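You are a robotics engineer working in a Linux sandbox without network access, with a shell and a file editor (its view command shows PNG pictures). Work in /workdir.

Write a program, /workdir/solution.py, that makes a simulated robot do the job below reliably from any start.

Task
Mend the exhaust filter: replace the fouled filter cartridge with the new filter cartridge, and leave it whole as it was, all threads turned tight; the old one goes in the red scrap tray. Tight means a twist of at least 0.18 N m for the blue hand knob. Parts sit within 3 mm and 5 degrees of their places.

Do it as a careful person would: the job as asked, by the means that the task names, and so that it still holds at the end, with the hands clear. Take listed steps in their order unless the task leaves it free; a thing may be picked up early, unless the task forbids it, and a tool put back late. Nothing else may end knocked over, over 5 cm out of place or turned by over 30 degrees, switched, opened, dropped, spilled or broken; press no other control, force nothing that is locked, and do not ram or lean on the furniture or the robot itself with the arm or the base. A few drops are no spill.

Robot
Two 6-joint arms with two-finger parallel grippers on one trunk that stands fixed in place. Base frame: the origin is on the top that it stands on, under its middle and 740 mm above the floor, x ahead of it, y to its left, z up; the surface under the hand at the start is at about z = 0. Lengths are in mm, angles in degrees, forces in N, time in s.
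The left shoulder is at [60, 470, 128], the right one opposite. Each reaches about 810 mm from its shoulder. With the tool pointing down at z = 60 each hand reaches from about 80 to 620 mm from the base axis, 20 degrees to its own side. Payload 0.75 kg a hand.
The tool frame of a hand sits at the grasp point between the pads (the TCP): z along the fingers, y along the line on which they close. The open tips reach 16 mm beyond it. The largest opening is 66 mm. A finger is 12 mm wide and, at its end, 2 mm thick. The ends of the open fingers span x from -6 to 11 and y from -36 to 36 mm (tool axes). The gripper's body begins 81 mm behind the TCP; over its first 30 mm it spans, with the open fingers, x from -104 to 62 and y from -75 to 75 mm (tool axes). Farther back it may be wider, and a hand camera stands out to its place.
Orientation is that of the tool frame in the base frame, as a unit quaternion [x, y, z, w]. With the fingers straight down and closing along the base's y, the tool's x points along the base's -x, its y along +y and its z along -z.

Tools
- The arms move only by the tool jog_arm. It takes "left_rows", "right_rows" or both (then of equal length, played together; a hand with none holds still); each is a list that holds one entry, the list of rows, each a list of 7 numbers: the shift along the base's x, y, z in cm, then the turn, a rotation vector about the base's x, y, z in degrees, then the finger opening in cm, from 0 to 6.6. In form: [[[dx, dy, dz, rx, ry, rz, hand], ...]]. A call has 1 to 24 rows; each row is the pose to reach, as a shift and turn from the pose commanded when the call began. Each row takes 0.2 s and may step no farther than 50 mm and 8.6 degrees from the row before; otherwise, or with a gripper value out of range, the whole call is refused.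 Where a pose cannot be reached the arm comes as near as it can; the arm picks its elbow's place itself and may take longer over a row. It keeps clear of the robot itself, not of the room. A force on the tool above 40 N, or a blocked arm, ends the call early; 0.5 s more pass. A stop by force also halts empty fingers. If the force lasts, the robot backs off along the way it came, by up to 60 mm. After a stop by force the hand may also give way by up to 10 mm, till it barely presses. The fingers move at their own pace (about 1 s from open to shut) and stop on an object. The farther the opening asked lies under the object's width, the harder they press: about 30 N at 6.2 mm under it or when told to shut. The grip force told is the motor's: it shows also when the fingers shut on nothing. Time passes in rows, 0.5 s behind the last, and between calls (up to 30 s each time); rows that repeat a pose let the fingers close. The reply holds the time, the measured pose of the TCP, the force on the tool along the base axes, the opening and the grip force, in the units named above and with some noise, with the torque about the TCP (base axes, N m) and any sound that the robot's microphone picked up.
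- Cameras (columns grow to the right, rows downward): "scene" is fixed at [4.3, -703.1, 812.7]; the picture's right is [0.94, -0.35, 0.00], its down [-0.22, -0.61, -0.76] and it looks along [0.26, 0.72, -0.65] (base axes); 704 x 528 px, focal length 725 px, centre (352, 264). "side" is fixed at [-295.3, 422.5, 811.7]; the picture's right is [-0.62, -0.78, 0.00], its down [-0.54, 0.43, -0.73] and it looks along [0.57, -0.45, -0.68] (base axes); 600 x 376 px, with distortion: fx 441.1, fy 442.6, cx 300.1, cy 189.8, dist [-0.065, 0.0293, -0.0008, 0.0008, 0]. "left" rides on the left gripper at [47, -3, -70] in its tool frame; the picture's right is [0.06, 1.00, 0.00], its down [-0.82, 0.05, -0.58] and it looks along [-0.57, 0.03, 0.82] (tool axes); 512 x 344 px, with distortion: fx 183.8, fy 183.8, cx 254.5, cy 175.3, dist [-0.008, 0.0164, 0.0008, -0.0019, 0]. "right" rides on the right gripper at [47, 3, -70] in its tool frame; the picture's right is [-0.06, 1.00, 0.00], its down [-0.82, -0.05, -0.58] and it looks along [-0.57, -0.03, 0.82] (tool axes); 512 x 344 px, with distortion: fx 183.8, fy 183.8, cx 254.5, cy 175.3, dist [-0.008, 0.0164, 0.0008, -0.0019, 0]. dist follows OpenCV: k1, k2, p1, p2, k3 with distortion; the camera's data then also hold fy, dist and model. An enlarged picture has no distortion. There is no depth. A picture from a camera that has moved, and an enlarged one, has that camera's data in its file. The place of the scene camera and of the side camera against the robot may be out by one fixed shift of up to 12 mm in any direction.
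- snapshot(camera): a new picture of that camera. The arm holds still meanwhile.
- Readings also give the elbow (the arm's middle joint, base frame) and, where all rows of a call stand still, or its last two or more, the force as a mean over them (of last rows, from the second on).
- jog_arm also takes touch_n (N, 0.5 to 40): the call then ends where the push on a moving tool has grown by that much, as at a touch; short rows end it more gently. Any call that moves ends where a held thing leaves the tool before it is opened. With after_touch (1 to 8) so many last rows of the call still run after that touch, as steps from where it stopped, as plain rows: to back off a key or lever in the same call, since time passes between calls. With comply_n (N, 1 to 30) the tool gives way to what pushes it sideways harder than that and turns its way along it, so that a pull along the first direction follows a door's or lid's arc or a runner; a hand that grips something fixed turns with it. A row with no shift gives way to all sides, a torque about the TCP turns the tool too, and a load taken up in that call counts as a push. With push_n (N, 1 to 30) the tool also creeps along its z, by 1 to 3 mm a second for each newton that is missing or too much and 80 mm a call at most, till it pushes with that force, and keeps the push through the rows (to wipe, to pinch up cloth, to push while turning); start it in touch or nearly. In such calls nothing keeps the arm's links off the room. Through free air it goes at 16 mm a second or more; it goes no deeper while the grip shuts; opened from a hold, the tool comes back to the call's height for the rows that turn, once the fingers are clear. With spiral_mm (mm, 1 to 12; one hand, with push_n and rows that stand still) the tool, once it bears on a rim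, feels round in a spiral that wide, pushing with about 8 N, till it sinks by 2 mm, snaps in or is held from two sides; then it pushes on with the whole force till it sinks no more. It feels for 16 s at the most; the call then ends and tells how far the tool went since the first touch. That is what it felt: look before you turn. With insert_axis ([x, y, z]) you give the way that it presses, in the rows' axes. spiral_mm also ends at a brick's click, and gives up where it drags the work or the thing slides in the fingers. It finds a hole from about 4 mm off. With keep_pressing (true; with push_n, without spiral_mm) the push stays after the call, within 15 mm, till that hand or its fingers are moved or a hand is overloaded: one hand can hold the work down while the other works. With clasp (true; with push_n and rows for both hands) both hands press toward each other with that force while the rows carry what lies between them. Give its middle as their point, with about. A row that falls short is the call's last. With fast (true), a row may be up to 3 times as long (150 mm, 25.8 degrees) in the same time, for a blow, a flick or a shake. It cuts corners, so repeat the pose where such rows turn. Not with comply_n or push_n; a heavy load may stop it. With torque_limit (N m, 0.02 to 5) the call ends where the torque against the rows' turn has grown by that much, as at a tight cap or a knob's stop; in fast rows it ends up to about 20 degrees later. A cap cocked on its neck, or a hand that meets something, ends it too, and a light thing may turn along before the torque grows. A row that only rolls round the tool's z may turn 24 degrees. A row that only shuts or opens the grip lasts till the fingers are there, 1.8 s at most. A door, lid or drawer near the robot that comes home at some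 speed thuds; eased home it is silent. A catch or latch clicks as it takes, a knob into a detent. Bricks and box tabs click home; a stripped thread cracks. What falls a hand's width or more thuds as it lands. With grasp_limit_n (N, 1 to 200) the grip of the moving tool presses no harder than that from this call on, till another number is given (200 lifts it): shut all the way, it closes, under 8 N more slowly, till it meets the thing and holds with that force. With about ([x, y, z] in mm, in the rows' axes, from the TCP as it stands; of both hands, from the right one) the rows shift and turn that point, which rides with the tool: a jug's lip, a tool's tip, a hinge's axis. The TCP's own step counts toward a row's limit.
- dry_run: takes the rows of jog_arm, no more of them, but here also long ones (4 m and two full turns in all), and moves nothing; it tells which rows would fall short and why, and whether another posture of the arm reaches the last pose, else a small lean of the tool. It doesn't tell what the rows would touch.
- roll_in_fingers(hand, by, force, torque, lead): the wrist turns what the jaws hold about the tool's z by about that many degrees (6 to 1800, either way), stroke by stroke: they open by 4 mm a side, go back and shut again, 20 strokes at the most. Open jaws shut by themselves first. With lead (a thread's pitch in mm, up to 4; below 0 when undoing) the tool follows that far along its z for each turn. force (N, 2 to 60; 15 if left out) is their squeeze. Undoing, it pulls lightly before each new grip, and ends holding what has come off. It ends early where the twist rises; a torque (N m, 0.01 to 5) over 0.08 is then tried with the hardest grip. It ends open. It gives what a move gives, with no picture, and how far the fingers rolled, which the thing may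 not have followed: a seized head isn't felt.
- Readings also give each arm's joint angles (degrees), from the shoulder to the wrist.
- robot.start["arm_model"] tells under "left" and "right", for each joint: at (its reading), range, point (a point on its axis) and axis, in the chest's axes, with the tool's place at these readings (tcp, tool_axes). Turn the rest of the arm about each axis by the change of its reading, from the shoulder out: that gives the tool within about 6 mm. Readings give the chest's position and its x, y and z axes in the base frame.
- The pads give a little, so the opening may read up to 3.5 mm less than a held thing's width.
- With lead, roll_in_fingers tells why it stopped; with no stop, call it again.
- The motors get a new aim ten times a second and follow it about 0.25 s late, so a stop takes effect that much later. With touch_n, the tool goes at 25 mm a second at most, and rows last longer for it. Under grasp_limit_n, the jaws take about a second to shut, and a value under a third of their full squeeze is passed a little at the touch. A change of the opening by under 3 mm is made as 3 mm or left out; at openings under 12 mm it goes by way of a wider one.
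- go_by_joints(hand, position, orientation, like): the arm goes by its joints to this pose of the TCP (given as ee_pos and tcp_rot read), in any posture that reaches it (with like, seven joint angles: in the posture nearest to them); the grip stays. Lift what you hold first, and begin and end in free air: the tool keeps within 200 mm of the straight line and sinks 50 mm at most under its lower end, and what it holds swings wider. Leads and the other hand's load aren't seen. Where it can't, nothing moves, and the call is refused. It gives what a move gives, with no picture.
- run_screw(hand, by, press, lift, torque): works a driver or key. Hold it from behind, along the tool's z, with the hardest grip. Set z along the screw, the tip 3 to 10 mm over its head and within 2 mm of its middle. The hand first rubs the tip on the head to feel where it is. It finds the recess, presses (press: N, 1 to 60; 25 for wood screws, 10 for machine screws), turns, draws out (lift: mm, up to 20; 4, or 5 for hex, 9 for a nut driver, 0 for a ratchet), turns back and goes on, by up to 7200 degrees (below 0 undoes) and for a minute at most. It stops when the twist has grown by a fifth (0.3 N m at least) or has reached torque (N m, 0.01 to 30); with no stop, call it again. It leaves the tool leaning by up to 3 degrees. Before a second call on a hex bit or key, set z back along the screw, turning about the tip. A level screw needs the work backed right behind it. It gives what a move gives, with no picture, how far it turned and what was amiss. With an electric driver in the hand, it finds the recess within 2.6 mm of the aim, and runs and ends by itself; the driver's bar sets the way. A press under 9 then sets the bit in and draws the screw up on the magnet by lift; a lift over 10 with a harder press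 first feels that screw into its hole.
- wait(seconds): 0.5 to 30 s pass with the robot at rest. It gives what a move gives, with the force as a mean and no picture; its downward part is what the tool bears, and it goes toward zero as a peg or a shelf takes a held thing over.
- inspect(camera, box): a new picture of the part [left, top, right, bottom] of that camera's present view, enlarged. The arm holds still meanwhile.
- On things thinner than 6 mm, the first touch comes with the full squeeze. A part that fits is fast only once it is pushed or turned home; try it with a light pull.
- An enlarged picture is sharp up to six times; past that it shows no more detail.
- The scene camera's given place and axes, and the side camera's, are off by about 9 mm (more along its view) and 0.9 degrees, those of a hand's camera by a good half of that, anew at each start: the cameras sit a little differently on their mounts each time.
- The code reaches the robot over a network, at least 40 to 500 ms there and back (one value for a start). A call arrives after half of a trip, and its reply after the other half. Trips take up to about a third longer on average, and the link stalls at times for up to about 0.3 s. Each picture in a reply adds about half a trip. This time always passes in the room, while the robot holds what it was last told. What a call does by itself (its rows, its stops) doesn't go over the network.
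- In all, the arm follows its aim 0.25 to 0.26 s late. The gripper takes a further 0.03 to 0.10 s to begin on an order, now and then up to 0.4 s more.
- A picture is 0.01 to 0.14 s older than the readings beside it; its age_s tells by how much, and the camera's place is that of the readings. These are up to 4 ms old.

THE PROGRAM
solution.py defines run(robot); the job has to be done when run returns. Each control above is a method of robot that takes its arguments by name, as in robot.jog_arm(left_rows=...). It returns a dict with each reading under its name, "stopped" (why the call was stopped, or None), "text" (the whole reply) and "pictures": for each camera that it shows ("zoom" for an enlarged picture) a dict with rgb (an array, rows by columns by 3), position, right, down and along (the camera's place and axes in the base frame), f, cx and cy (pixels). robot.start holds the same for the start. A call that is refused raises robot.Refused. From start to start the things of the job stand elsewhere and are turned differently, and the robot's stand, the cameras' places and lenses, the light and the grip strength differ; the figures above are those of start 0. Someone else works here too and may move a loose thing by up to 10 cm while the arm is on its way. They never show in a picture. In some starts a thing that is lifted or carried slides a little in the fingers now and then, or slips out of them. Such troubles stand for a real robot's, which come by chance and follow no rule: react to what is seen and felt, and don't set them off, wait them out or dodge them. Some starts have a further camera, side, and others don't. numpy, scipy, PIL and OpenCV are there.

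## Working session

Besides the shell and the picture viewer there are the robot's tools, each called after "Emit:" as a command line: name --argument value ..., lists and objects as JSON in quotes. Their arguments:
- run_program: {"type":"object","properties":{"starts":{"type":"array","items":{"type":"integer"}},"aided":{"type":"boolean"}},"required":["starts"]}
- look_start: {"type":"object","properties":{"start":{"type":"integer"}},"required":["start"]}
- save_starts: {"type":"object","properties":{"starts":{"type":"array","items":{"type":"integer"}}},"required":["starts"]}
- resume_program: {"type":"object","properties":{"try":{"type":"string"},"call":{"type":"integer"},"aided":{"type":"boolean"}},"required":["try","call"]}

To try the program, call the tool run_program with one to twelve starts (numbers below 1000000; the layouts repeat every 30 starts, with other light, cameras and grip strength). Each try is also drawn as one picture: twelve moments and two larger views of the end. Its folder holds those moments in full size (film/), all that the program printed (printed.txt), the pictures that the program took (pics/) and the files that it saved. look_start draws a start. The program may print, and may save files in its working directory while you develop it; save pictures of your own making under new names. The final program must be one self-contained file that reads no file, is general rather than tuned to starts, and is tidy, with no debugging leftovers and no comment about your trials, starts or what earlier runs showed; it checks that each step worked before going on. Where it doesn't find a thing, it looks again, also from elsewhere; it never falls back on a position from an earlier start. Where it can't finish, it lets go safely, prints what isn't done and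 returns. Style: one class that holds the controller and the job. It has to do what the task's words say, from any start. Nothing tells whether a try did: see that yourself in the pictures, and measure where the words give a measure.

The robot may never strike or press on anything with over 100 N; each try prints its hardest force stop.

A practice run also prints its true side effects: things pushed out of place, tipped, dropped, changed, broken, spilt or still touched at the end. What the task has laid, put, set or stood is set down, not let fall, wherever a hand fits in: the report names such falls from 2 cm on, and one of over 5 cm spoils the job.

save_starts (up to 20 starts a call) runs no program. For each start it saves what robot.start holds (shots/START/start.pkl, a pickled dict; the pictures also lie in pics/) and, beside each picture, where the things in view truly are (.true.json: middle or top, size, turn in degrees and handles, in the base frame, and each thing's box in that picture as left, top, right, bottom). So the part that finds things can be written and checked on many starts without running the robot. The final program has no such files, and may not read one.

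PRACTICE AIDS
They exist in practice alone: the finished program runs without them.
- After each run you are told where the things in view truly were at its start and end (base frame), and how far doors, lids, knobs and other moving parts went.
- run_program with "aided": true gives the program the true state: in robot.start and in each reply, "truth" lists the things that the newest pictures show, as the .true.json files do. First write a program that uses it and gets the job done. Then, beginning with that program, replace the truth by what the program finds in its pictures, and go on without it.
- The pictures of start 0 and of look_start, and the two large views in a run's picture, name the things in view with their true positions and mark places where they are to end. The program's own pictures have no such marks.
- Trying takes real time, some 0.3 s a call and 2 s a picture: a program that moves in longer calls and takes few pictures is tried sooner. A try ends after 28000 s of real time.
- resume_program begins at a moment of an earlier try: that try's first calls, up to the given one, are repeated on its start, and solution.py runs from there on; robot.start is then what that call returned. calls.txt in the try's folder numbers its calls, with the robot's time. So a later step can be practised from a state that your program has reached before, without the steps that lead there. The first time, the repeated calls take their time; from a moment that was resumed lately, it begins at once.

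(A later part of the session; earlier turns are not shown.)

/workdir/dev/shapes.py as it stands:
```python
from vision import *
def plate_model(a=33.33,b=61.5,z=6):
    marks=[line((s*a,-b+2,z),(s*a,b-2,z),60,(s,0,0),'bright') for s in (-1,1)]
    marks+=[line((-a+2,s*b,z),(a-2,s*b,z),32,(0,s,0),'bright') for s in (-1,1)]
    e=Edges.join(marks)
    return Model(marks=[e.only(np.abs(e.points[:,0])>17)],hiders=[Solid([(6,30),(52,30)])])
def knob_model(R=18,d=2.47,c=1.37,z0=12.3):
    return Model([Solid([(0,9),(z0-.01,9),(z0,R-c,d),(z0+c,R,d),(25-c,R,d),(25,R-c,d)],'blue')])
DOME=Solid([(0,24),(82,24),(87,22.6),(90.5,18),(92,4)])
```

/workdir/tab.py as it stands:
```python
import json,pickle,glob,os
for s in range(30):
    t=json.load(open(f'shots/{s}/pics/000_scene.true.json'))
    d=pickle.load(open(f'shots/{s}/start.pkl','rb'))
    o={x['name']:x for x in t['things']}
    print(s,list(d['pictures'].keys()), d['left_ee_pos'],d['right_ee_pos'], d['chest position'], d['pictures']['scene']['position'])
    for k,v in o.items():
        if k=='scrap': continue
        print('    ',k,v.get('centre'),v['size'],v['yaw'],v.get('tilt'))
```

```bash
cd /workdir; ls; ls src dev; cat src/p1_geometry.py
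```

```text
dev
pics
runs
shots
solution.py
src
start0
tab.py
v
dev:
a1.py
a2.py
a3.py
base0.py
e1.py
e2.py
e3.py
e4.py
e5.py
e6.py
e7.py
g1.py
g2.pkl
g2.py
g3.py
g4.py
kin.py
mont.py
shapes.py
vision.py
vz.py

src:
p1_geometry.py
p2_parts.py
t1.py
t2.py
"""Replaces the cartridge of an exhaust filter with a two-armed robot.

Lengths are in mm and angles in degrees. A pose is a 4 x 4 matrix; a part's own frame has its
origin in the middle of its foot and z along its axis.
"""
from types import SimpleNamespace as Record

import cv2
import numpy as np
from numpy.linalg import inv, norm
from scipy import ndimage
from scipy.optimize import least_squares
from scipy.spatial.transform import Rotation

UP = np.array([0.0, 0.0, 1.0])


# ------------------------------------------------------------------ poses

def unit(v):
    return np.asarray(v, float) / norm(v, axis=-1, keepdims=True)


def wrap(angle, period=360.0):
    return (angle + period / 2) % period - period / 2


def turn(rotvec):
    return Rotation.from_rotvec(np.array(rotvec, float), degrees=True).as_matrix()


def turn_of(R):
    return Rotation.from_matrix(R).as_rotvec(degrees=True)


def frame(p=(0, 0, 0), R=np.eye(3)):
    T = np.eye(4)
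    T[:3, :3], T[:3, 3] = R, p
    return T


def upright(p, yaw=0.0):
    return frame(p, turn(yaw * UP))


def raised(T, height):
    return frame(height * UP) @ T


def put(T, points):
    return np.asarray(points, float) @ T[:3, :3].T + T[:3, 3]


def yaw_of(T):
    return np.degrees(np.arctan2(T[1, 0] - T[0, 1], T[0, 0] + T[1, 1]))


def lean_of(T):
    return np.degrees(np.arccos(np.clip(T[2, 2], -1, 1)))


def nudged(T, change, pivot=(0, 0, 0)):
    """T shifted by change[:3] and turned by change[3:] about its own axes through its point pivot."""
    R = turn(change[3:])
    return frame(change[:3]) @ T @ frame(pivot - R @ pivot, R)


def change_to(T, other, pivot=(0, 0, 0)):
    """The change with which nudged takes T to the other pose."""
    return np.r_[put(other, pivot) - put(T, pivot), turn_of(T[:3, :3].T @ other[:3, :3])]


def pointing(p, yaw=0.0, tilt=0.0):
    """A tool pose with the fingers down, their tips swung by tilt towards the heading yaw."""
    return frame(p, turn(yaw * UP) @ turn([0, 180 - tilt, 0]))


# ------------------------------------------------------------------ arms

def arm_pose(arm, q):
    """The tool pose at these joint angles: waist, shoulder, elbow, forearm roll, wrist, roll."""
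    upper = Rotation.from_euler("ZY", q[:2], degrees=True).as_matrix()
    fore = upper @ turn([0, q[2], 0])
    hand = fore @ Rotation.from_euler("ZYZ", q[3:], degrees=True).as_matrix()
    return frame(arm.shoulder + arm.links @ [upper[:, 2], fore[:, 2], hand[:, 2]], hand)


def arm_joints(arm, T):
    """The joint angles for a tool pose, elbow up; out of reach, the elbow comes out straight."""
    upper, fore, hand = arm.links
    x, y, z = wrist = T[:3, 3] - hand * T[:3, 2] - arm.shoulder
    bend = np.arccos(np.clip((wrist @ wrist - upper ** 2 - fore ** 2) / (2 * upper * fore), -1, 1))
    lean = np.arctan2(np.hypot(x, y), z) - np.arctan2(fore * np.sin(bend), upper + fore * np.cos(bend))
    waist = np.arctan2(y, x)
    rest = Rotation.from_euler("ZY", [waist, lean + bend]).inv() * Rotation.from_matrix(T[:3, :3])
    return np.degrees([waist, lean, bend, *rest.as_euler("ZYZ")])


# ------------------------------------------------------------------ pictures

ANY, BRIGHT = np.zeros(3), np.full(3, 1 / 3)
BLUE, RED, YELLOW = np.array([[-0.8, -0.2, 1.0], [1.0, -0.7, -0.3], [0.5, 0.5, -1.0]])


def view_of(picture):
    """A picture with its lens and the pose of its camera."""
    axes = np.column_stack([picture["right"], picture["down"], picture["along"]])
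    return Record(rgb=np.asarray(picture["rgb"], np.float32), size=np.array(picture["rgb"].shape[1::-1]),
                  f=np.array([picture["f"], picture.get("fy", picture["f"])], float),
                  centre=np.array([picture["cx"], picture["cy"]], float) - 0.5,
                  dist=np.array(picture.get("dist", [0] * 5), float),
                  pose=frame(picture["position"], Rotation.from_matrix(axes).as_matrix()), fingers=[])


def project(view, points):
    q = (np.asarray(points, float) - view.pose[:3, 3]) @ view.pose[:3, :3]
    x, y = (np.clip(q[..., i] / np.maximum(q[..., 2], 1e-3), -3, 3) for i in range(2))
    k1, k2, p1, p2, k3 = view.dist
    r2 = x * x + y * y
    gain = 1 + r2 * (k1 + r2 * (k2 + r2 * k3))
    return np.stack([x * gain + 2 * p1 * x * y + p2 * (r2 + 2 * x * x),
                     y * gain + p1 * (r2 + 2 * y * y) + 2 * p2 * x * y], -1) * view.f + view.centre


def scale_at(view, point):
    """Pixels to the millimetre at this point."""
    return view.f[0] / max((point - view.pose[:3, 3]) @ view.pose[:3, 2], 1.0)


def inside(view, pixels, margin=0):
    return np.all((pixels >= margin) & (pixels <= view.size - 1 - margin), axis=-1)


def sample(view, pixels):
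    at = [pixels[..., 1], pixels[..., 0]]
    return np.stack([ndimage.map_coordinates(view.rgb[..., c], at, order=1, mode="nearest")
                     for c in range(3)], -1)


def visible(view, points, others=()):
    """Which points are in the picture and not behind the fingers or the other (shape, pose) pairs."""
    pixels = project(view, points)
    seen = inside(view, pixels, 3)
    for finger in view.fingers:
        hull = cv2.convexHull(project(view, put(view.pose, finger)).astype(np.float32))
        seen &= np.array([cv2.pointPolygonTest(hull, tuple(u), False) < 0 for u in pixels.tolist()], bool)
    for shape, pose in others:
        seen &= ~hidden(shape, put(inv(pose), points), put(inv(pose), view.pose[:3, 3]), 1.5)
    return seen


# ------------------------------------------------------------------ shapes
# An edge is a row of 12: point, tangent, outward direction, and the colour that drops going outward.
# A body is a turned solid, given by rows of (z, radius, depth of its lobes) from the foot up.

LOBES = 7


def edges_of(points, tangents, outward, colour):
    return np.hstack(np.broadcast_arrays(points, tangents, outward, colour))


def line(a, b, count, outward, colour):
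    return edges_of(np.linspace(a, b, count), unit(np.subtract(b, a)), np.array(outward), colour)


def circle(radius, z, count, colour):
    a = np.linspace(0, 2 * np.pi, count, endpoint=False)
    radial = np.c_[np.cos(a), np.sin(a), 0 * a]
    return edges_of(radial * radius + z * UP, np.cross(UP, radial), radial, colour)


def shape_of(body, colour=None, marks=()):
    """A body, whose outline shows unless it has no colour, and further edges on it."""
    body = np.array([(*row, 0)[:3] for row in body], float)
    return Record(body=body, colour=colour, marks=np.vstack([np.zeros((0, 12)), *marks]),
                  middle=body[[0, -1], 0].mean() * UP)


def lobed(radius, depth, angle):
    return radius - depth * (1 - np.cos(LOBES * angle)) / 2


def hidden(shape, points, eye, margin=-0.35):
    """Which points the shape's body, grown by the margin, hides from the eye."""
    heights = shape.body[:, 0]
    z = np.unique(np.r_[heights, np.arange(heights[0], heights[-1], 2.0)])
    rise = eye[2] - points[:, 2:]
    share = (z - points[:, 2:]) / np.where(np.abs(rise) < 1e-6, 1e-6, rise)
    x, y = (points[:, i, None] + share * (eye[i] - points[:, i, None]) for i in range(2))
    radius, depth = (np.interp(z, heights, shape.body[:, i]) for i in (1, 2))
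    within = np.hypot(x, y) < lobed(radius, depth, np.arctan2(y, x)) + margin
    return np.any(within & (share > 0.002) & (share < 1), axis=1)


def outline(shape, eye, count=112):
    """The edges along which the body's surface turns away from the eye."""
    a = np.linspace(0, 2 * np.pi, count, endpoint=False)
    z, radius, depth = (shape.body[:, i, None] for i in range(3))

    def surface(angle):
        r = lobed(radius, depth, angle)
        return np.stack([r * np.cos(angle), r * np.sin(angle), z + 0 * angle], -1)

    rings, along = surface(a), unit(surface(a + 1e-3) - surface(a - 1e-3))
    sides = unit(np.cross(along[:-1] + along[1:], np.diff(rings, axis=0)))
    top = np.broadcast_to(UP, (1, count, 3))
    faces = np.concatenate([-top, sides, top])
    facing = np.sum(faces * (eye - np.concatenate([rings[:1], rings])), -1)
    rim = (facing[:-1] > 0) != (facing[1:] > 0)
    edges = [edges_of(rings[rim], along[rim], (faces[:-1] + faces[1:])[rim], shape.colour)]
    for i, k in zip(*np.nonzero((facing[1:-1] > 0) != np.roll(facing[1:-1] > 0, -1, axis=1))):
        n = (k + 1) % count
        share = facing[i + 1, k] / (facing[i + 1, k] - facing[i + 1, n])
        low, high = (rings[j, k] + share * (rings[j, n] - rings[j, k]) for j in (i, i + 1))
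        if norm(high - low) > 6:
            edges.append(line(low, high, int(norm(high - low) / 3), sides[i, k], shape.colour))
    return np.vstack(edges)


# ------------------------------------------------------------------ fitting shapes to pictures

def edges_in(view, shape, pose, others):
    """The shape's edges that show in the picture, their pixels and their outward normals there."""
    eye = put(inv(pose), view.pose[:3, 3])
    edges = shape.marks if shape.colour is None else np.vstack([shape.marks, outline(shape, eye)])
    edges = edges[~hidden(shape, edges[:, :3], eye)]
    edges = edges[visible(view, put(pose, edges[:, :3]), others)]
    at, ahead, out = (project(view, put(pose, edges[:, :3] + 0.01 * d)) for d in (0, edges[:, 3:6], edges[:, 6:9]))
    across = unit(ahead - at + 1e-12)[:, ::-1] * [1, -1]
    return edges, at, across * np.where(np.sum(across * (out - at), -1) < 0, -1, 1)[:, None]


def contrast(drop, colours):
    """How much of its edge's colour a drop in red, green and blue holds; any change counts for ANY."""
    return np.where(colours.any(-1), np.maximum(np.sum(drop * colours, -1), 0), np.sqrt(np.mean(drop ** 2, -1)))


def search(view, shape, poses, span, others=()):
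    """Slides the shape over the picture by up to span mm from each of the poses; the best of them."""
    scale = scale_at(view, put(poses[0], shape.middle))
    stride = max(1, int(scale * 0.7))
    blurred = cv2.GaussianBlur(view.rgb, (0, 0), 0.8 + 0.5 * stride)
    floor = 0.012 * blurred.mean(-1, keepdims=True) + 0.8
    slopes = np.stack([cv2.Sobel(blurred, cv2.CV_32F, *d) / 8 / floor for d in ((1, 0), (0, 1))], -2)
    steps = stride * np.arange(-int(span * scale / stride), int(span * scale / stride) + 1)
    shifts = np.stack(np.meshgrid(steps, steps), -1).reshape(-1, 2)
    best, best_pose = 0.0, poses[0]
    for pose in poses:
        edges, at, across = edges_in(view, shape, pose, others)
        picks = np.unique(np.linspace(0, len(at) - 1, 100).astype(int)) if len(at) >= 20 else []
        score = np.zeros(len(shifts))
        for i in picks:
            u = np.clip(np.rint(at[i]).astype(int) + shifts, 0, view.size - 1)
            score += np.tanh(contrast(-across[i] @ slopes[u[:, 1], u[:, 0]], edges[i, 9:]) / 2) / len(picks)
        if score.max() > best:
            best, best_pose = score.max(), frame(view.pose[:3, :2] @ shifts[score.argmax()] / scale) @ pose
    return best_pose


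def nearest_steps(view, edges, at, across, reach):
    """For each edge point, how far along its normal the picture shows that edge, and how surely."""
    blur = min(1.6, 0.6 + reach / 8)
    offsets = np.arange(-np.ceil(reach + 2 * blur + 1), np.ceil(reach + 2 * blur + 1) + 0.1, 0.5)
    grid = at[:, None] + offsets[:, None] * across[:, None]
    strip = sum(sample(view, grid + s * across[:, None, ::-1] * [1, -1]) for s in (-1.2, 0, 1.2)) / 3
    drop = -2 * ndimage.gaussian_filter1d(strip, 2 * blur, axis=1, order=1, mode="nearest")
    strength = contrast(drop, edges[:, None, 9:]) / (0.012 * ndimage.gaussian_filter1d(strip.mean(-1), 4) + 0.8)
    inner = strength[:, 1:-1]
    peaks = (inner >= strength[:, :-2]) & (inner > strength[:, 2:]) & (np.abs(offsets[1:-1]) <= reach)
    k = 1 + np.argmax(peaks * np.sqrt(inner) * np.exp(-0.7 * (offsets[1:-1] / reach) ** 2), axis=1)
    low, top, high = (strength[np.arange(len(k)), k + d] for d in (-1, 0, 1))
    found = offsets[k] + 0.25 * np.clip((low - high) / np.minimum(low - 2 * top + high, -1e-6), -1, 1)
    return found, np.clip(top - 0.6, 0, 2) / 2 * peaks.any(1)


def fit(view, shape, prior, spread, others=(), start=None, reaches=(3, 2, 1.2, 0.8, 0.6)):
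    """The pose near the prior at which the shape's edges meet the picture's.

    spread is how far the prior may be out, as a change for nudged. The result holds the pose, the
    share of its edges that the picture bears out, and the weight of what the picture alone tells.
    """
    x = np.zeros(6) if start is None else change_to(prior, start, shape.middle)
    stiffness = np.diag(1 / np.square(spread, dtype=float))

    def placed(change):
        return nudged(prior, change, shape.middle)

    def depths(change):
        return np.sum(project(view, put(placed(change), edges[:, :3])) * across, -1)

    for reach in reaches:
        edges, at, across = edges_in(view, shape, placed(x), others)
        if len(edges) < 20:
            return Record(pose=prior, support=0.0, weight=np.zeros((6, 6)))
        reach = max(2.0, reach * scale_at(view, put(placed(x), shape.middle)))
        found, trust = nearest_steps(view, edges, at, across, reach)
        miss = -found
        J = np.column_stack([depths(x + 0.01 * d) - depths(x) for d in np.eye(6)]) / 0.01
        for width in np.geomspace(reach / 1.5, max(0.6, reach / 4), 5):
            weighted = J.T * 0.5 * trust / (1 + (miss / width) ** 2) ** 2
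            step = np.linalg.solve(weighted @ J + stiffness, weighted @ miss + stiffness @ x)
            x, miss = x - step, miss - J @ step
    good = (np.abs(miss) < max(1.0, 0.5 * reach)) & (trust > 0.15)
    return Record(pose=placed(x), support=good.mean(), weight=weighted @ J, points=edges[:, :3], good=good)
```

```bash
cd /workdir; cat src/p2_parts.py; cat src/t1.py; cat src/t2.py | head -80
```

```text
# ------------------------------------------------------------------ the things of the job

SEAT, RIM, ROD_TIP, KNOB_SEAT = 46.0, 52.0, 148.5, 138.0


def plate_edges(x=33.33, y=61.5, z=6.0):
    """The top edges of the filter's foot plate, but for where the pipes cross them."""
    sides = [line((s * x, 2 - y, z), (s * x, y - 2, z), 60, (s, 0, 0), BRIGHT) for s in (-1, 1)]
    ends = [line((t * 17, s * y, z), (t * (x - 2), s * y, z), 10, (0, s, 0), BRIGHT)
            for s in (-1, 1) for t in (-1, 1)]
    return sides + ends


SHUT_BASE = shape_of([(6, 30), (RIM, 30), (RIM + 0.1, 25), (132, 25), (KNOB_SEAT, 18)], marks=plate_edges())
OPEN_BASE = shape_of([(6, 30), (SEAT - 1, 30)], marks=plate_edges() + [circle(21.5, SEAT, 90, -RED)])
KNOB = shape_of([(0, 9), (12.29, 9), (12.3, 16.63, 2.47), (13.67, 18, 2.47), (23.63, 18, 2.47),
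                 (25, 16.63, 2.47)], BLUE)
DOME = shape_of([(0, 24), (82, 24), (87, 22.6), (90.5, 18), (92, 4)], ANY, [circle(3.75, 92, 40, -BRIGHT)])
CARTRIDGE = shape_of([(0, 16.5), (8, 16.5), (8.1, 15.8), (65.9, 15.8), (66, 16.5), (73.4, 16.5), (74, 15.9)],
                     ANY, [circle(3.75, 74, 40, -BRIGHT)])


BAND = np.array([0.05, 0.62, 0.38, 0.08, 0.18, 0.17])


class Job:
    def __init__(self, robot):
        self.robot = robot
        self.arms = [self.make_arm(name) for name in ("left", "right")]
        self.left, self.right = self.arms

    def make_arm(self, name):
        start = self.robot.start
        model = start["arm_model"][name]
        points = np.array([*(model["point"][i] for i in (1, 3, 5)), model["tcp"]])
        arm = Record(name=name, shoulder=points[0] + start["chest position"], links=norm(np.diff(points, axis=0), axis=1),
                     offsets=np.zeros(6), sag=np.zeros(6), opening=66.0)
        self.read(arm, start)
        arm.command = arm_pose(arm, arm.q)
        return arm

    def read(self, arm, reply):
        pose = frame(reply[arm.name + "_ee_pos"], Rotation.from_quat(reply[arm.name + "_tcp_rot"]).as_matrix())
        arm.q = arm_joints(arm, pose)
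        arm.width = reply[arm.name + "_gripper_width"]
        arm.force = np.array(reply[arm.name + "_force"]); arm.t=reply['t']

    def tool(self, arm):
        return arm_pose(arm, arm.q + arm.offsets)

    def jog(self, arm, poses, **options):
        begin = arm.command
        rows = [[*(T[:3, 3] - begin[:3, 3]) / 10, *turn_of(T[:3, :3] @ begin[:3, :3].T), arm.opening / 10] for T in poses]
        reply = self.robot.jog_arm(**{arm.name + "_rows": [np.round(rows, 4).tolist()]}, **options)
        arm.command = poses[-1]
        self.read(arm, reply)
        if reply['stopped']: print('STOP',reply['stopped'])
        return reply

    def follow(self, arm, path, hold=0, learn=False):
        lead = arm_joints(arm, arm.command) - arm.q
        slack, q, poses = np.clip((lead - arm.sag) / BAND, -1, 1), arm.q, []
        arm.sag = lead - slack * BAND
        for goal in np.array(path) - arm.offsets:
            slack = np.clip(slack + (goal - q) / 0.06, -1, 1)
            poses.append(arm_pose(arm, goal + arm.sag + slack * BAND))
            q = goal
        poses += poses[-1:] * hold
        for chunk in np.array_split(poses, -(-len(poses) // 22)):
            self.jog(arm, chunk)
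        if learn:
            arm.sag = arm.sag + learn * (q - arm.q)

    def shares(self, a, b, pace):
        d = change_to(a, b)
        n = max(norm(d[:3]) / pace, norm(d[3:]) / 5.0)
        steps = np.array([.35, .7] + [1] * int(max(0, np.ceil(n - 2.3))) + [.7, .4, .15]) if n > 1 else np.array([.6, .3, .1]) if n > .3 else np.ones(1)
        return np.cumsum(steps) / steps.sum()

    def slide(self, arm, goal, pace=20, **options):
        begin = self.tool(arm)
        d = change_to(begin, goal)
        self.follow(arm, [arm_joints(arm, nudged(begin, s * d)) for s in self.shares(begin, goal, pace)], **options)


def run(robot):
    np.set_printoptions(precision=2, suppress=True, linewidth=170)
    j = Job(robot); rng = np.random.default_rng(0)
    k = [t for t in robot.start['truth'] if 'knob' in t['name']][0]['centre']
    F = np.array([k[0], k[1], 0.]); arm, other, s = (j.left, j.right, -1) if F[1] > 0 else (j.right, j.left, 1)
    j.slide(other, pointing([260, 400 * s, 310]), 30)
    def go(tag, T, n=3, **k):
        out = []
        for i in range(n + 1):
            q0 = arm.q
            j.slide(arm, T, **(k if i == 0 else dict(learn=1, hold=1)))
            d = change_to(T, j.tool(arm))
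            print('%-6s' % (tag if i == 0 else ''), 'err', d[:3], d[3:], 'dq', arm.q - q0, 'eq', arm.q - arm_joints(arm, T), 'sag', arm.sag, 'F', arm.force)
    go('far', pointing(F + [0, 0, 300]) if norm((F - arm.shoulder)[:2]) < 440 else pointing(F + [-60, -60 * s, 300]), n=1, pace=30)
    go('down', pointing(F + [0, 0, 225]))
    go('down', pointing(F + [0, 0, 195]), pace=8)
    go('down', pointing(F + [0, 0, 185]), pace=8)
    go('up', pointing(F + [0, 0, 225]), pace=8)
    for i in range(8):
        go('small', nudged(pointing(F + [0, 0, 205]), rng.normal(size=6) * [2, 2, 4, .7, .7, .7]), pace=8)
    go('side', pointing(F + [-40, -150 * s, 205]), pace=30)
    go('back', pointing(F + [0, 0, 205]), pace=30)


BAND = np.array([0.05, 0.62, 0.38, 0.08, 0.18, 0.17])


class Job:
    def __init__(self, robot):
        self.robot = robot
        self.arms = [self.make_arm(name) for name in ("left", "right")]
        self.left, self.right = self.arms

    def make_arm(self, name):
        start = self.robot.start
        model = start["arm_model"][name]
        points = np.array([*(model["point"][i] for i in (1, 3, 5)), model["tcp"]])
        arm = Record(name=name, shoulder=points[0] + start["chest position"], links=norm(np.diff(points, axis=0), axis=1),
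                     offsets=np.zeros(6), sag=np.zeros(6), opening=66.0)
        self.read(arm, start)
        arm.command = arm_pose(arm, arm.q)
        return arm

    def read(self, arm, reply):
        pose = frame(reply[arm.name + "_ee_pos"], Rotation.from_quat(reply[arm.name + "_tcp_rot"]).as_matrix())
        arm.q = arm_joints(arm, pose)
        arm.width = reply[arm.name + "_gripper_width"]
        arm.force = np.array(reply[arm.name + "_force"]); arm.t=reply['t']

    def tool(self, arm):
        return arm_pose(arm, arm.q + arm.offsets)

    def jog(self, arm, poses, **options):
        begin = arm.command
        rows = [[*(T[:3, 3] - begin[:3, 3]) / 10, *turn_of(T[:3, :3] @ begin[:3, :3].T), arm.opening / 10] for T in poses]
        reply = self.robot.jog_arm(**{arm.name + "_rows": [np.round(rows, 4).tolist()]}, **options)
        arm.command = poses[-1]
        self.read(arm, reply)
        if reply['stopped']: print('STOP',reply['stopped'])
        return reply

    def follow(self, arm, path, hold=0, learn=False):
        lead = arm_joints(arm, arm.command) - arm.q
        slack, q, poses = np.clip((lead - arm.sag) / BAND, -1, 1), arm.q, []
        arm.sag = lead - slack * BAND
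        for goal in np.array(path) - arm.offsets:
            slack = np.clip(slack + (goal - q) / 0.06, -1, 1)
            poses.append(arm_pose(arm, goal + arm.sag + slack * BAND))
            q = goal
        poses += poses[-1:] * hold
        for chunk in np.array_split(poses, -(-len(poses) // 22)):
            self.jog(arm, chunk)
        if learn:
            arm.sag = arm.sag + learn * (q - arm.q)

    def shares(self, a, b, pace):
        d = change_to(a, b)
        n = max(norm(d[:3]) / pace, norm(d[3:]) / 5.0)
        steps = np.array([.35, .7] + [1] * int(max(0, np.ceil(n - 2.3))) + [.7, .4, .15]) if n > 1 else np.array([.6, .3, .1]) if n > .3 else np.ones(1)
        return np.cumsum(steps) / steps.sum()

    def slide(self, arm, goal, pace=20, **options):
        begin = self.tool(arm)
        d = change_to(begin, goal)
        self.follow(arm, [arm_joints(arm, nudged(begin, s * d)) for s in self.shares(begin, goal, pace)], **options)


def run(robot):
    import pickle
    np.set_printoptions(precision=2, suppress=True, linewidth=170)
    j = Job(robot); rng = np.random.default_rng(0)
    k = [t for t in robot.start['truth'] if 'knob' in t['name']][0]['centre']
    F = np.array([k[0], k[1], 0.]); arm, other, s = (j.left, j.right, -1) if F[1] > 0 else (j.right, j.left, 1)
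    j.slide(other, pointing([260, 400 * s, 310]), 30)
    j.slide(arm, pointing(F + [-20, -20 * s, 300]), 30)
    j.slide(arm, pointing(F + [-20, -20 * s, 215]), 20)
    q0 = arm_joints(arm, arm.command); log=[]
    def step(d, tag, rows=1):
        r=j.jog(arm, [arm_pose(arm, q0 + d)] * rows); log.append((tag, q0 + d, arm.q, r)); print(tag, d, arm.q - q0, arm.force, r[arm.name+'_wrist_torque'])
    for a in [*np.arange(0, 1.6, .2), *np.arange(1.6, -1.6, -.2), *np.arange(-1.6, 0.1, .2)]:
        step(a * np.array([.5, 1, -1, .5, .7, .5]), 'stair')
    for a in (1.5, -1.5, 1.2, -1.2, .9, -.9, .6, -.6):
```

```bash
cd /workdir; python3 tab.py | head -70; cat dev/vz.py; cat dev/mont.py; ls runs; ls shots/0 shots/0/pics; cat shots/0/pics/*scene*.true.json | head -c 3000
```

```text
0 ['scene', 'right', 'left', 'side'] [270.7, 228.0, 340.2] [301.1, -470.3, 325.0] [-0.2, 0.1, 128.0] [   4.3 -703.1  812.7]
     new filter cartridge [181.0, -83.0, 37.0] [33.0, 33.0, 74.0] 89.0 0
     steel filter dome [285.0, 30.0, 92.0] [48.0, 48.0, 92.0] -90.0 0
     blue hand knob [285.0, 30.0, 150.0] [36.0, 36.0, 25.0] -90.0 0
     red scrap tray [305.0, 315.0, 18.0] [150.0, 120.0, 35.0] -90.0 0
     filter leaflet [588.0, 97.0, 133.0] [420.0, 193.0, 265.0] -77.0 0
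1 ['scene', 'right', 'left', 'side'] [293.6, 197.1, 312.6] [278.8, -76.1, 311.7] [0.1, 0.2, 127.9] [-352.   504.7  833.8]
     new filter cartridge [55.0, -68.0, 37.0] [33.0, 33.0, 74.0] 166.0 0
     steel filter dome [235.0, -20.0, 92.0] [48.0, 48.0, 92.0] -90.0 0
     blue hand knob [235.0, -20.0, 150.0] [36.0, 36.0, 25.0] -90.0 0
     filter leaflet [419.0, -165.0, 133.0] [420.0, 193.0, 265.0] -87.0 0
     red scrap tray [255.0, 265.0, 18.0] [150.0, 120.0, 35.0] -90.0 0
2 ['scene', 'right', 'left', 'side'] [280.4, 69.5, 311.1] [255.1, -135.3, 312.5] [0.1, 0.2, 128.1] [-394.2 -359.6  997.4]
     new filter cartridge [279.0, -26.0, 37.0] [33.0, 33.0, 74.0] -93.0 0
     steel filter dome [285.0, -120.0, 92.0] [48.0, 48.0, 92.0] -90.0 0
     blue hand knob [285.0, -120.0, 150.0] [36.0, 36.0, 25.0] -90.0 0
     red scrap tray [305.0, 165.0, 18.0] [150.0, 120.0, 35.0] -90.0 0
     filter leaflet [588.0, -50.0, 133.0] [420.0, 193.0, 265.0] -110.0 0
3 ['scene', 'right', 'left', 'side'] [300.7, 469.8, 324.8] [293.0, -197.8, 313.1] [-0.0, 0.1, 127.8] [-171.2 -322.5  859.2]
     new filter cartridge [190.0, -191.0, 37.0] [33.0, 33.0, 74.0] 133.0 0
     steel filter dome [185.0, -70.0, 92.0] [48.0, 48.0, 92.0] -90.0 0
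     blue hand knob [185.0, -70.0, 150.0] [36.0, 36.0, 25.0] -90.0 0
     filter leaflet [451.0, -53.0, 133.0] [420.0, 193.0, 265.0] -96.0 0
     red scrap tray [205.0, 215.0, 18.0] [150.0, 120.0, 35.0] -90.0 0
4 ['scene', 'right', 'left', 'side'] [271.5, 227.7, 313.1] [300.4, -469.8, 325.3] [0.2, 0.1, 128.0] [-293.8 -445.9  808. ]
     new filter cartridge [358.0, 94.0, 37.0] [33.0, 33.0, 74.0] -144.0 0
     steel filter dome [285.0, 30.0, 92.0] [48.0, 48.0, 92.0] -90.0 0
     blue hand knob [285.0, 30.0, 150.0] [36.0, 36.0, 25.0] -90.0 0
     red scrap tray [305.0, 315.0, 18.0] [150.0, 120.0, 35.0] -90.0 0
     filter leaflet [610.0, 127.0, 133.0] [420.0, 193.0, 265.0] -99.0 0
5 ['scene', 'right', 'left', 'side'] [279.9, 71.7, 311.6] [306.2, -176.0, 312.7] [-0.1, -0.1, 128.0] [ 608.5 -453.8  789.8]
     new filter cartridge [338.0, -181.0, 37.0] [33.0, 33.0, 74.0] -145.0 0
     steel filter dome [285.0, -120.0, 92.0] [48.0, 48.0, 92.0] -90.0 0
     blue hand knob [285.0, -120.0, 150.0] [36.0, 36.0, 25.0] -90.0 0
     red scrap tray [305.0, 165.0, 18.0] [150.0, 120.0, 35.0] -90.0 0
     filter leaflet [550.0, -90.0, 133.0] [420.0, 193.0, 265.0] -84.0 0
6 ['scene', 'right', 'left', 'side'] [300.8, 469.7, 331.6] [286.0, -208.0, 334.9] [0.1, -0.0, 128.0] [-357.3 -356.6  704.2]
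     new filter cartridge [161.0, -214.0, 37.0] [33.0, 33.0, 74.0] -103.0 0
     steel filter dome [185.0, -70.0, 92.0] [48.0, 48.0, 92.0] -90.0 0
     blue hand knob [185.0, -70.0, 150.0] [36.0, 36.0, 25.0] -90.0 0
     filter leaflet [529.0, -61.0, 133.0] [420.0, 193.0, 265.0] -97.0 0
     red scrap tray [205.0, 215.0, 18.0] [150.0, 120.0, 35.0] -90.0 0
7 ['scene', 'right', 'left', 'side'] [292.3, 198.7, 312.4] [301.0, -470.1, 325.0] [-0.0, -0.0, 128.1] [-270.6  569.1  665. ]
     new filter cartridge [246.0, 5.0, 37.0] [33.0, 33.0, 74.0] -133.0 0
     steel filter dome [185.0, -20.0, 92.0] [48.0, 48.0, 92.0] -90.0 0
     blue hand knob [185.0, -20.0, 150.0] [36.0, 36.0, 25.0] -90.0 0
     red scrap tray [205.0, 265.0, 18.0] [150.0, 120.0, 35.0] -90.0 0
     filter leaflet [513.0, -25.0, 133.0] [420.0, 193.0, 265.0] -90.0 0
8 ['scene', 'right', 'left', 'side'] [267.3, 110.3, 311.8] [260.3, -124.4, 334.6] [-0.1, -0.1, 128.1] [-347.1  462.1  760.2]
     new filter cartridge [287.0, -223.0, 37.0] [33.0, 33.0, 74.0] -102.0 0
     steel filter dome [185.0, -20.0, 92.0] [48.0, 48.0, 92.0] -90.0 0
     blue hand knob [185.0, -20.0, 150.0] [36.0, 36.0, 25.0] -90.0 0
     filter leaflet [454.0, -132.0, 133.0] [420.0, 193.0, 265.0] -80.0 0
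     red scrap tray [205.0, 265.0, 18.0] [150.0, 120.0, 35.0] -90.0 0
9 ['scene', 'right', 'left', 'side'] [308.0, 283.6, 313.2] [300.8, -470.3, 324.9] [0.1, 0.2, 127.9] [-240.5  394.2  871.8]
     new filter cartridge [191.0, 55.0, 37.0] [33.0, 33.0, 74.0] 2.0 0
     steel filter dome [235.0, -20.0, 92.0] [48.0, 48.0, 92.0] -90.0 0
     blue hand knob [235.0, -20.0, 150.0] [36.0, 36.0, 25.0] -90.0 0
     red scrap tray [255.0, 265.0, 18.0] [150.0, 120.0, 35.0] -90.0 0
10 ['scene', 'right', 'left', 'side'] [278.8, 76.1, 311.8] [282.1, -213.0, 340.1] [-0.0, 0.1, 127.7] [-137.6  516.4  713.2]
     new filter cartridge [301.0, -243.0, 37.0] [33.0, 33.0, 74.0] 88.0 0
     steel filter dome [235.0, -70.0, 92.0] [48.0, 48.0, 92.0] -90.0 0
     blue hand knob [235.0, -70.0, 150.0] [36.0, 36.0, 25.0] -90.0 0
     red scrap tray [255.0, 215.0, 18.0] [150.0, 120.0, 35.0] -90.0 0
     filter leaflet [508.0, -82.0, 133.0] [420.0, 193.0, 265.0] -102.0 0
11 ['scene', 'right', 'left', 'side'] [261.0, 123.1, 312.0] [275.0, -89.6, 311.8] [-0.1, 0.0, 128.2] [ -83.4 -350.1  838.1]
     new filter cartridge [224.0, -174.0, 37.0] [33.0, 33.0, 74.0] 0.0 0
     steel filter dome [285.0, -20.0, 92.0] [48.0, 48.0, 92.0] -90.0 0
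     blue hand knob [285.0, -20.0, 150.0] [36.0, 36.0, 25.0] -90.0 0
     red scrap tray [305.0, 265.0, 18.0] [150.0, 120.0, 35.0] -90.0 0
import numpy as np,cv2,json,pickle
from PIL import Image
from scipy.spatial.transform import Rotation as Rot
from scipy.optimize import least_squares
from base0 import proj,ray,onz
np.set_printoptions(precision=2,suppress=True,linewidth=170)
def load(f):
    c=json.load(open(f.replace('.png','.json'))); c={k:(np.array(v) if isinstance(v,list) else v) for k,v in c.items()}
    c['rgb']=np.array(Image.open(f).convert('RGB')); return c
def circ(r,z,n=90,c=(0,0)):
    t=np.linspace(0,2*np.pi,n); return np.c_[c[0]+r*np.cos(t),c[1]+r*np.sin(t),np.full(n,z)]
def draw(c,curves,out=None,s=2,crop=None,gain=1,dots=True):
    im=cv2.resize(np.clip(c['rgb']*float(gain),0,255).astype(np.uint8),None,fx=s,fy=s,interpolation=cv2.INTER_CUBIC)
    for P in curves:
        u=proj(c,P)*s
        for p in u: cv2.circle(im,(int(p[0]),int(p[1])),0 if s<2 else 1,(0,255,0),-1)
    if crop: im=im[crop[1]*s:crop[3]*s,crop[0]*s:crop[2]*s]
    if out: Image.fromarray(im).save(out)
    return im
def grid(c,out,s=2,crop=None,gain=1,step=20):
    im=cv2.resize(np.clip(c['rgb']*float(gain),0,255).astype(np.uint8),None,fx=s,fy=s,interpolation=cv2.INTER_CUBIC)
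    H,W=c['rgb'].shape[:2]; crop=crop or [0,0,W,H]
    for x in range(0,W,step):
        cv2.putText(im,str(x),(x*s,crop[1]*s+10),0,.35,(255,255,0))
        for y in range(0,H,step): cv2.circle(im,(x*s,y*s),1,(0,255,255),-1)
    for y in range(0,H,step): cv2.putText(im,str(y),(crop[0]*s,y*s),0,.35,(255,255,0))
    Image.fromarray(im[crop[1]*s:crop[3]*s,crop[0]*s:crop[2]*s]).save(out)
def show(fit,s=2,gain=1,crop=True):
    v=fit.view; im=cv2.resize(np.clip(v.rgb*gain,0,255).astype(np.uint8),None,fx=s,fy=s,interpolation=cv2.INTER_CUBIC)
    if not hasattr(fit,'edges'): return im
    u=(v.project(fit.pose(fit.edges.points))+.5)*s
    for p,g in zip(u,fit.good): cv2.circle(im,(int(p[0]),int(p[1])),1,(0,255,0) if g else (255,0,0),-1)
    return im
import sys
from PIL import Image, ImageDraw
def mont(files,out,cols=2,w=None,labels=None):
    ims=[Image.open(f).convert('RGB') if isinstance(f,str) else Image.fromarray(f) for f in files]
    if w: ims=[i.resize((w,int(i.height*w/i.width)),Image.LANCZOS) for i in ims]
    W=max(i.width for i in ims);H=max(i.height for i in ims)
    M=Image.new('RGB',(W*min(cols,len(ims)),H*((len(ims)+cols-1)//cols)))
    for k,i in enumerate(ims):
        l=labels[k] if labels else (files[k].replace('runs/','').replace('pics/','') if isinstance(files[k],str) else str(k))
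        ImageDraw.Draw(i).text((3,3),l,fill=(255,255,0))
        M.paste(i,((k%cols)*W,(k//cols)*H))
    M.save(out)
if __name__=='__main__':
    mont(sys.argv[4:],sys.argv[1],int(sys.argv[2]),int(sys.argv[3]) or None)
002_start1
004_start6
005_start6
006_start6
007_start6
008_start6
009_start6
010_start6
011_start0
011_start1
011_start11
011_start15
011_start25
011_start5
012_start5
013_start11
013_start15
013_start25
013_start5
014_start25
014_start5
shots/0:
pics
start.pkl

shots/0/pics:
000_left.json
000_left.png
000_left.true.json
000_right.json
000_right.png
000_right.true.json
000_scene.json
000_scene.png
000_scene.true.json
000_side.json
000_side.png
000_side.true.json
{"time_s": 0.0, "things": [{"name": "new filter cartridge", "centre": [181.0, -83.0, 37.0], "size": [33.0, 33.0, 74.0], "yaw": 89.0, "tilt": 0, "foot_top_z": [0.0, 74.0], "box": [321, 365, 346, 418]}, {"name": "steel filter dome", "centre": [285.0, 30.0, 92.0], "size": [48.0, 48.0, 92.0], "yaw": -90.0, "tilt": 0, "foot_top_z": [46.0, 138.0], "box": [358, 264, 391, 324]}, {"name": "blue hand knob", "centre": [285.0, 30.0, 150.0], "size": [36.0, 36.0, 25.0], "yaw": -90.0, "tilt": 0, "foot_top_z": [138.0, 163.0], "box": [362, 249, 387, 273]}, {"name": "scrap", "top": [305.0, 315.0, 4.0], "size": [144.0, 114.0], "yaw": -90.0}, {"name": "red scrap tray", "centre": [305.0, 315.0, 18.0], "size": [150.0, 120.0, 35.0], "yaw": -90.0, "tilt": 0, "foot_top_z": [0.0, 35.0], "box": [286, 187, 372, 258]}, {"name": "filter leaflet", "centre": [588.0, 97.0, 133.0], "size": [420.0, 193.0, 265.0], "yaw": -77.0, "tilt": 0, "foot_top_z": [0.0, 265.0], "box": [407, 70, 690, 323]}]}
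```

```bash
cd /workdir; python3 dev/mont.py v/a.png 2 700 start0/pics/000_scene.png start0/pics/000_side.png start0/pics/000_left.png start0/pics/000_right.png; cat dev/g4.py | head -120
```

```text
from vz import *
from shapes import *
from mont import mont
M=plate_model()+Model(hiders=[DOME]).raised(46)+knob_model().raised(138)
out=pickle.load(open('g2.pkl','rb'));ims=[]
for s,i in ((25,12),(25,13),(0,12),(5,2)):
    D=pickle.load(open(f'../runs/011_start{s}/data.pkl','rb'))
    v=View(D[i]['pic']);G=out[s,i][0]
    f=Fit(v,M,G).refine(8,4,8,about=G([0,0,158]),reaches=(.8,)); ims.append(show(f)); print(D[i]['r'][D[i]['h']+'_joint angles'])
mont(ims,'../v/a.png',2,800)
```

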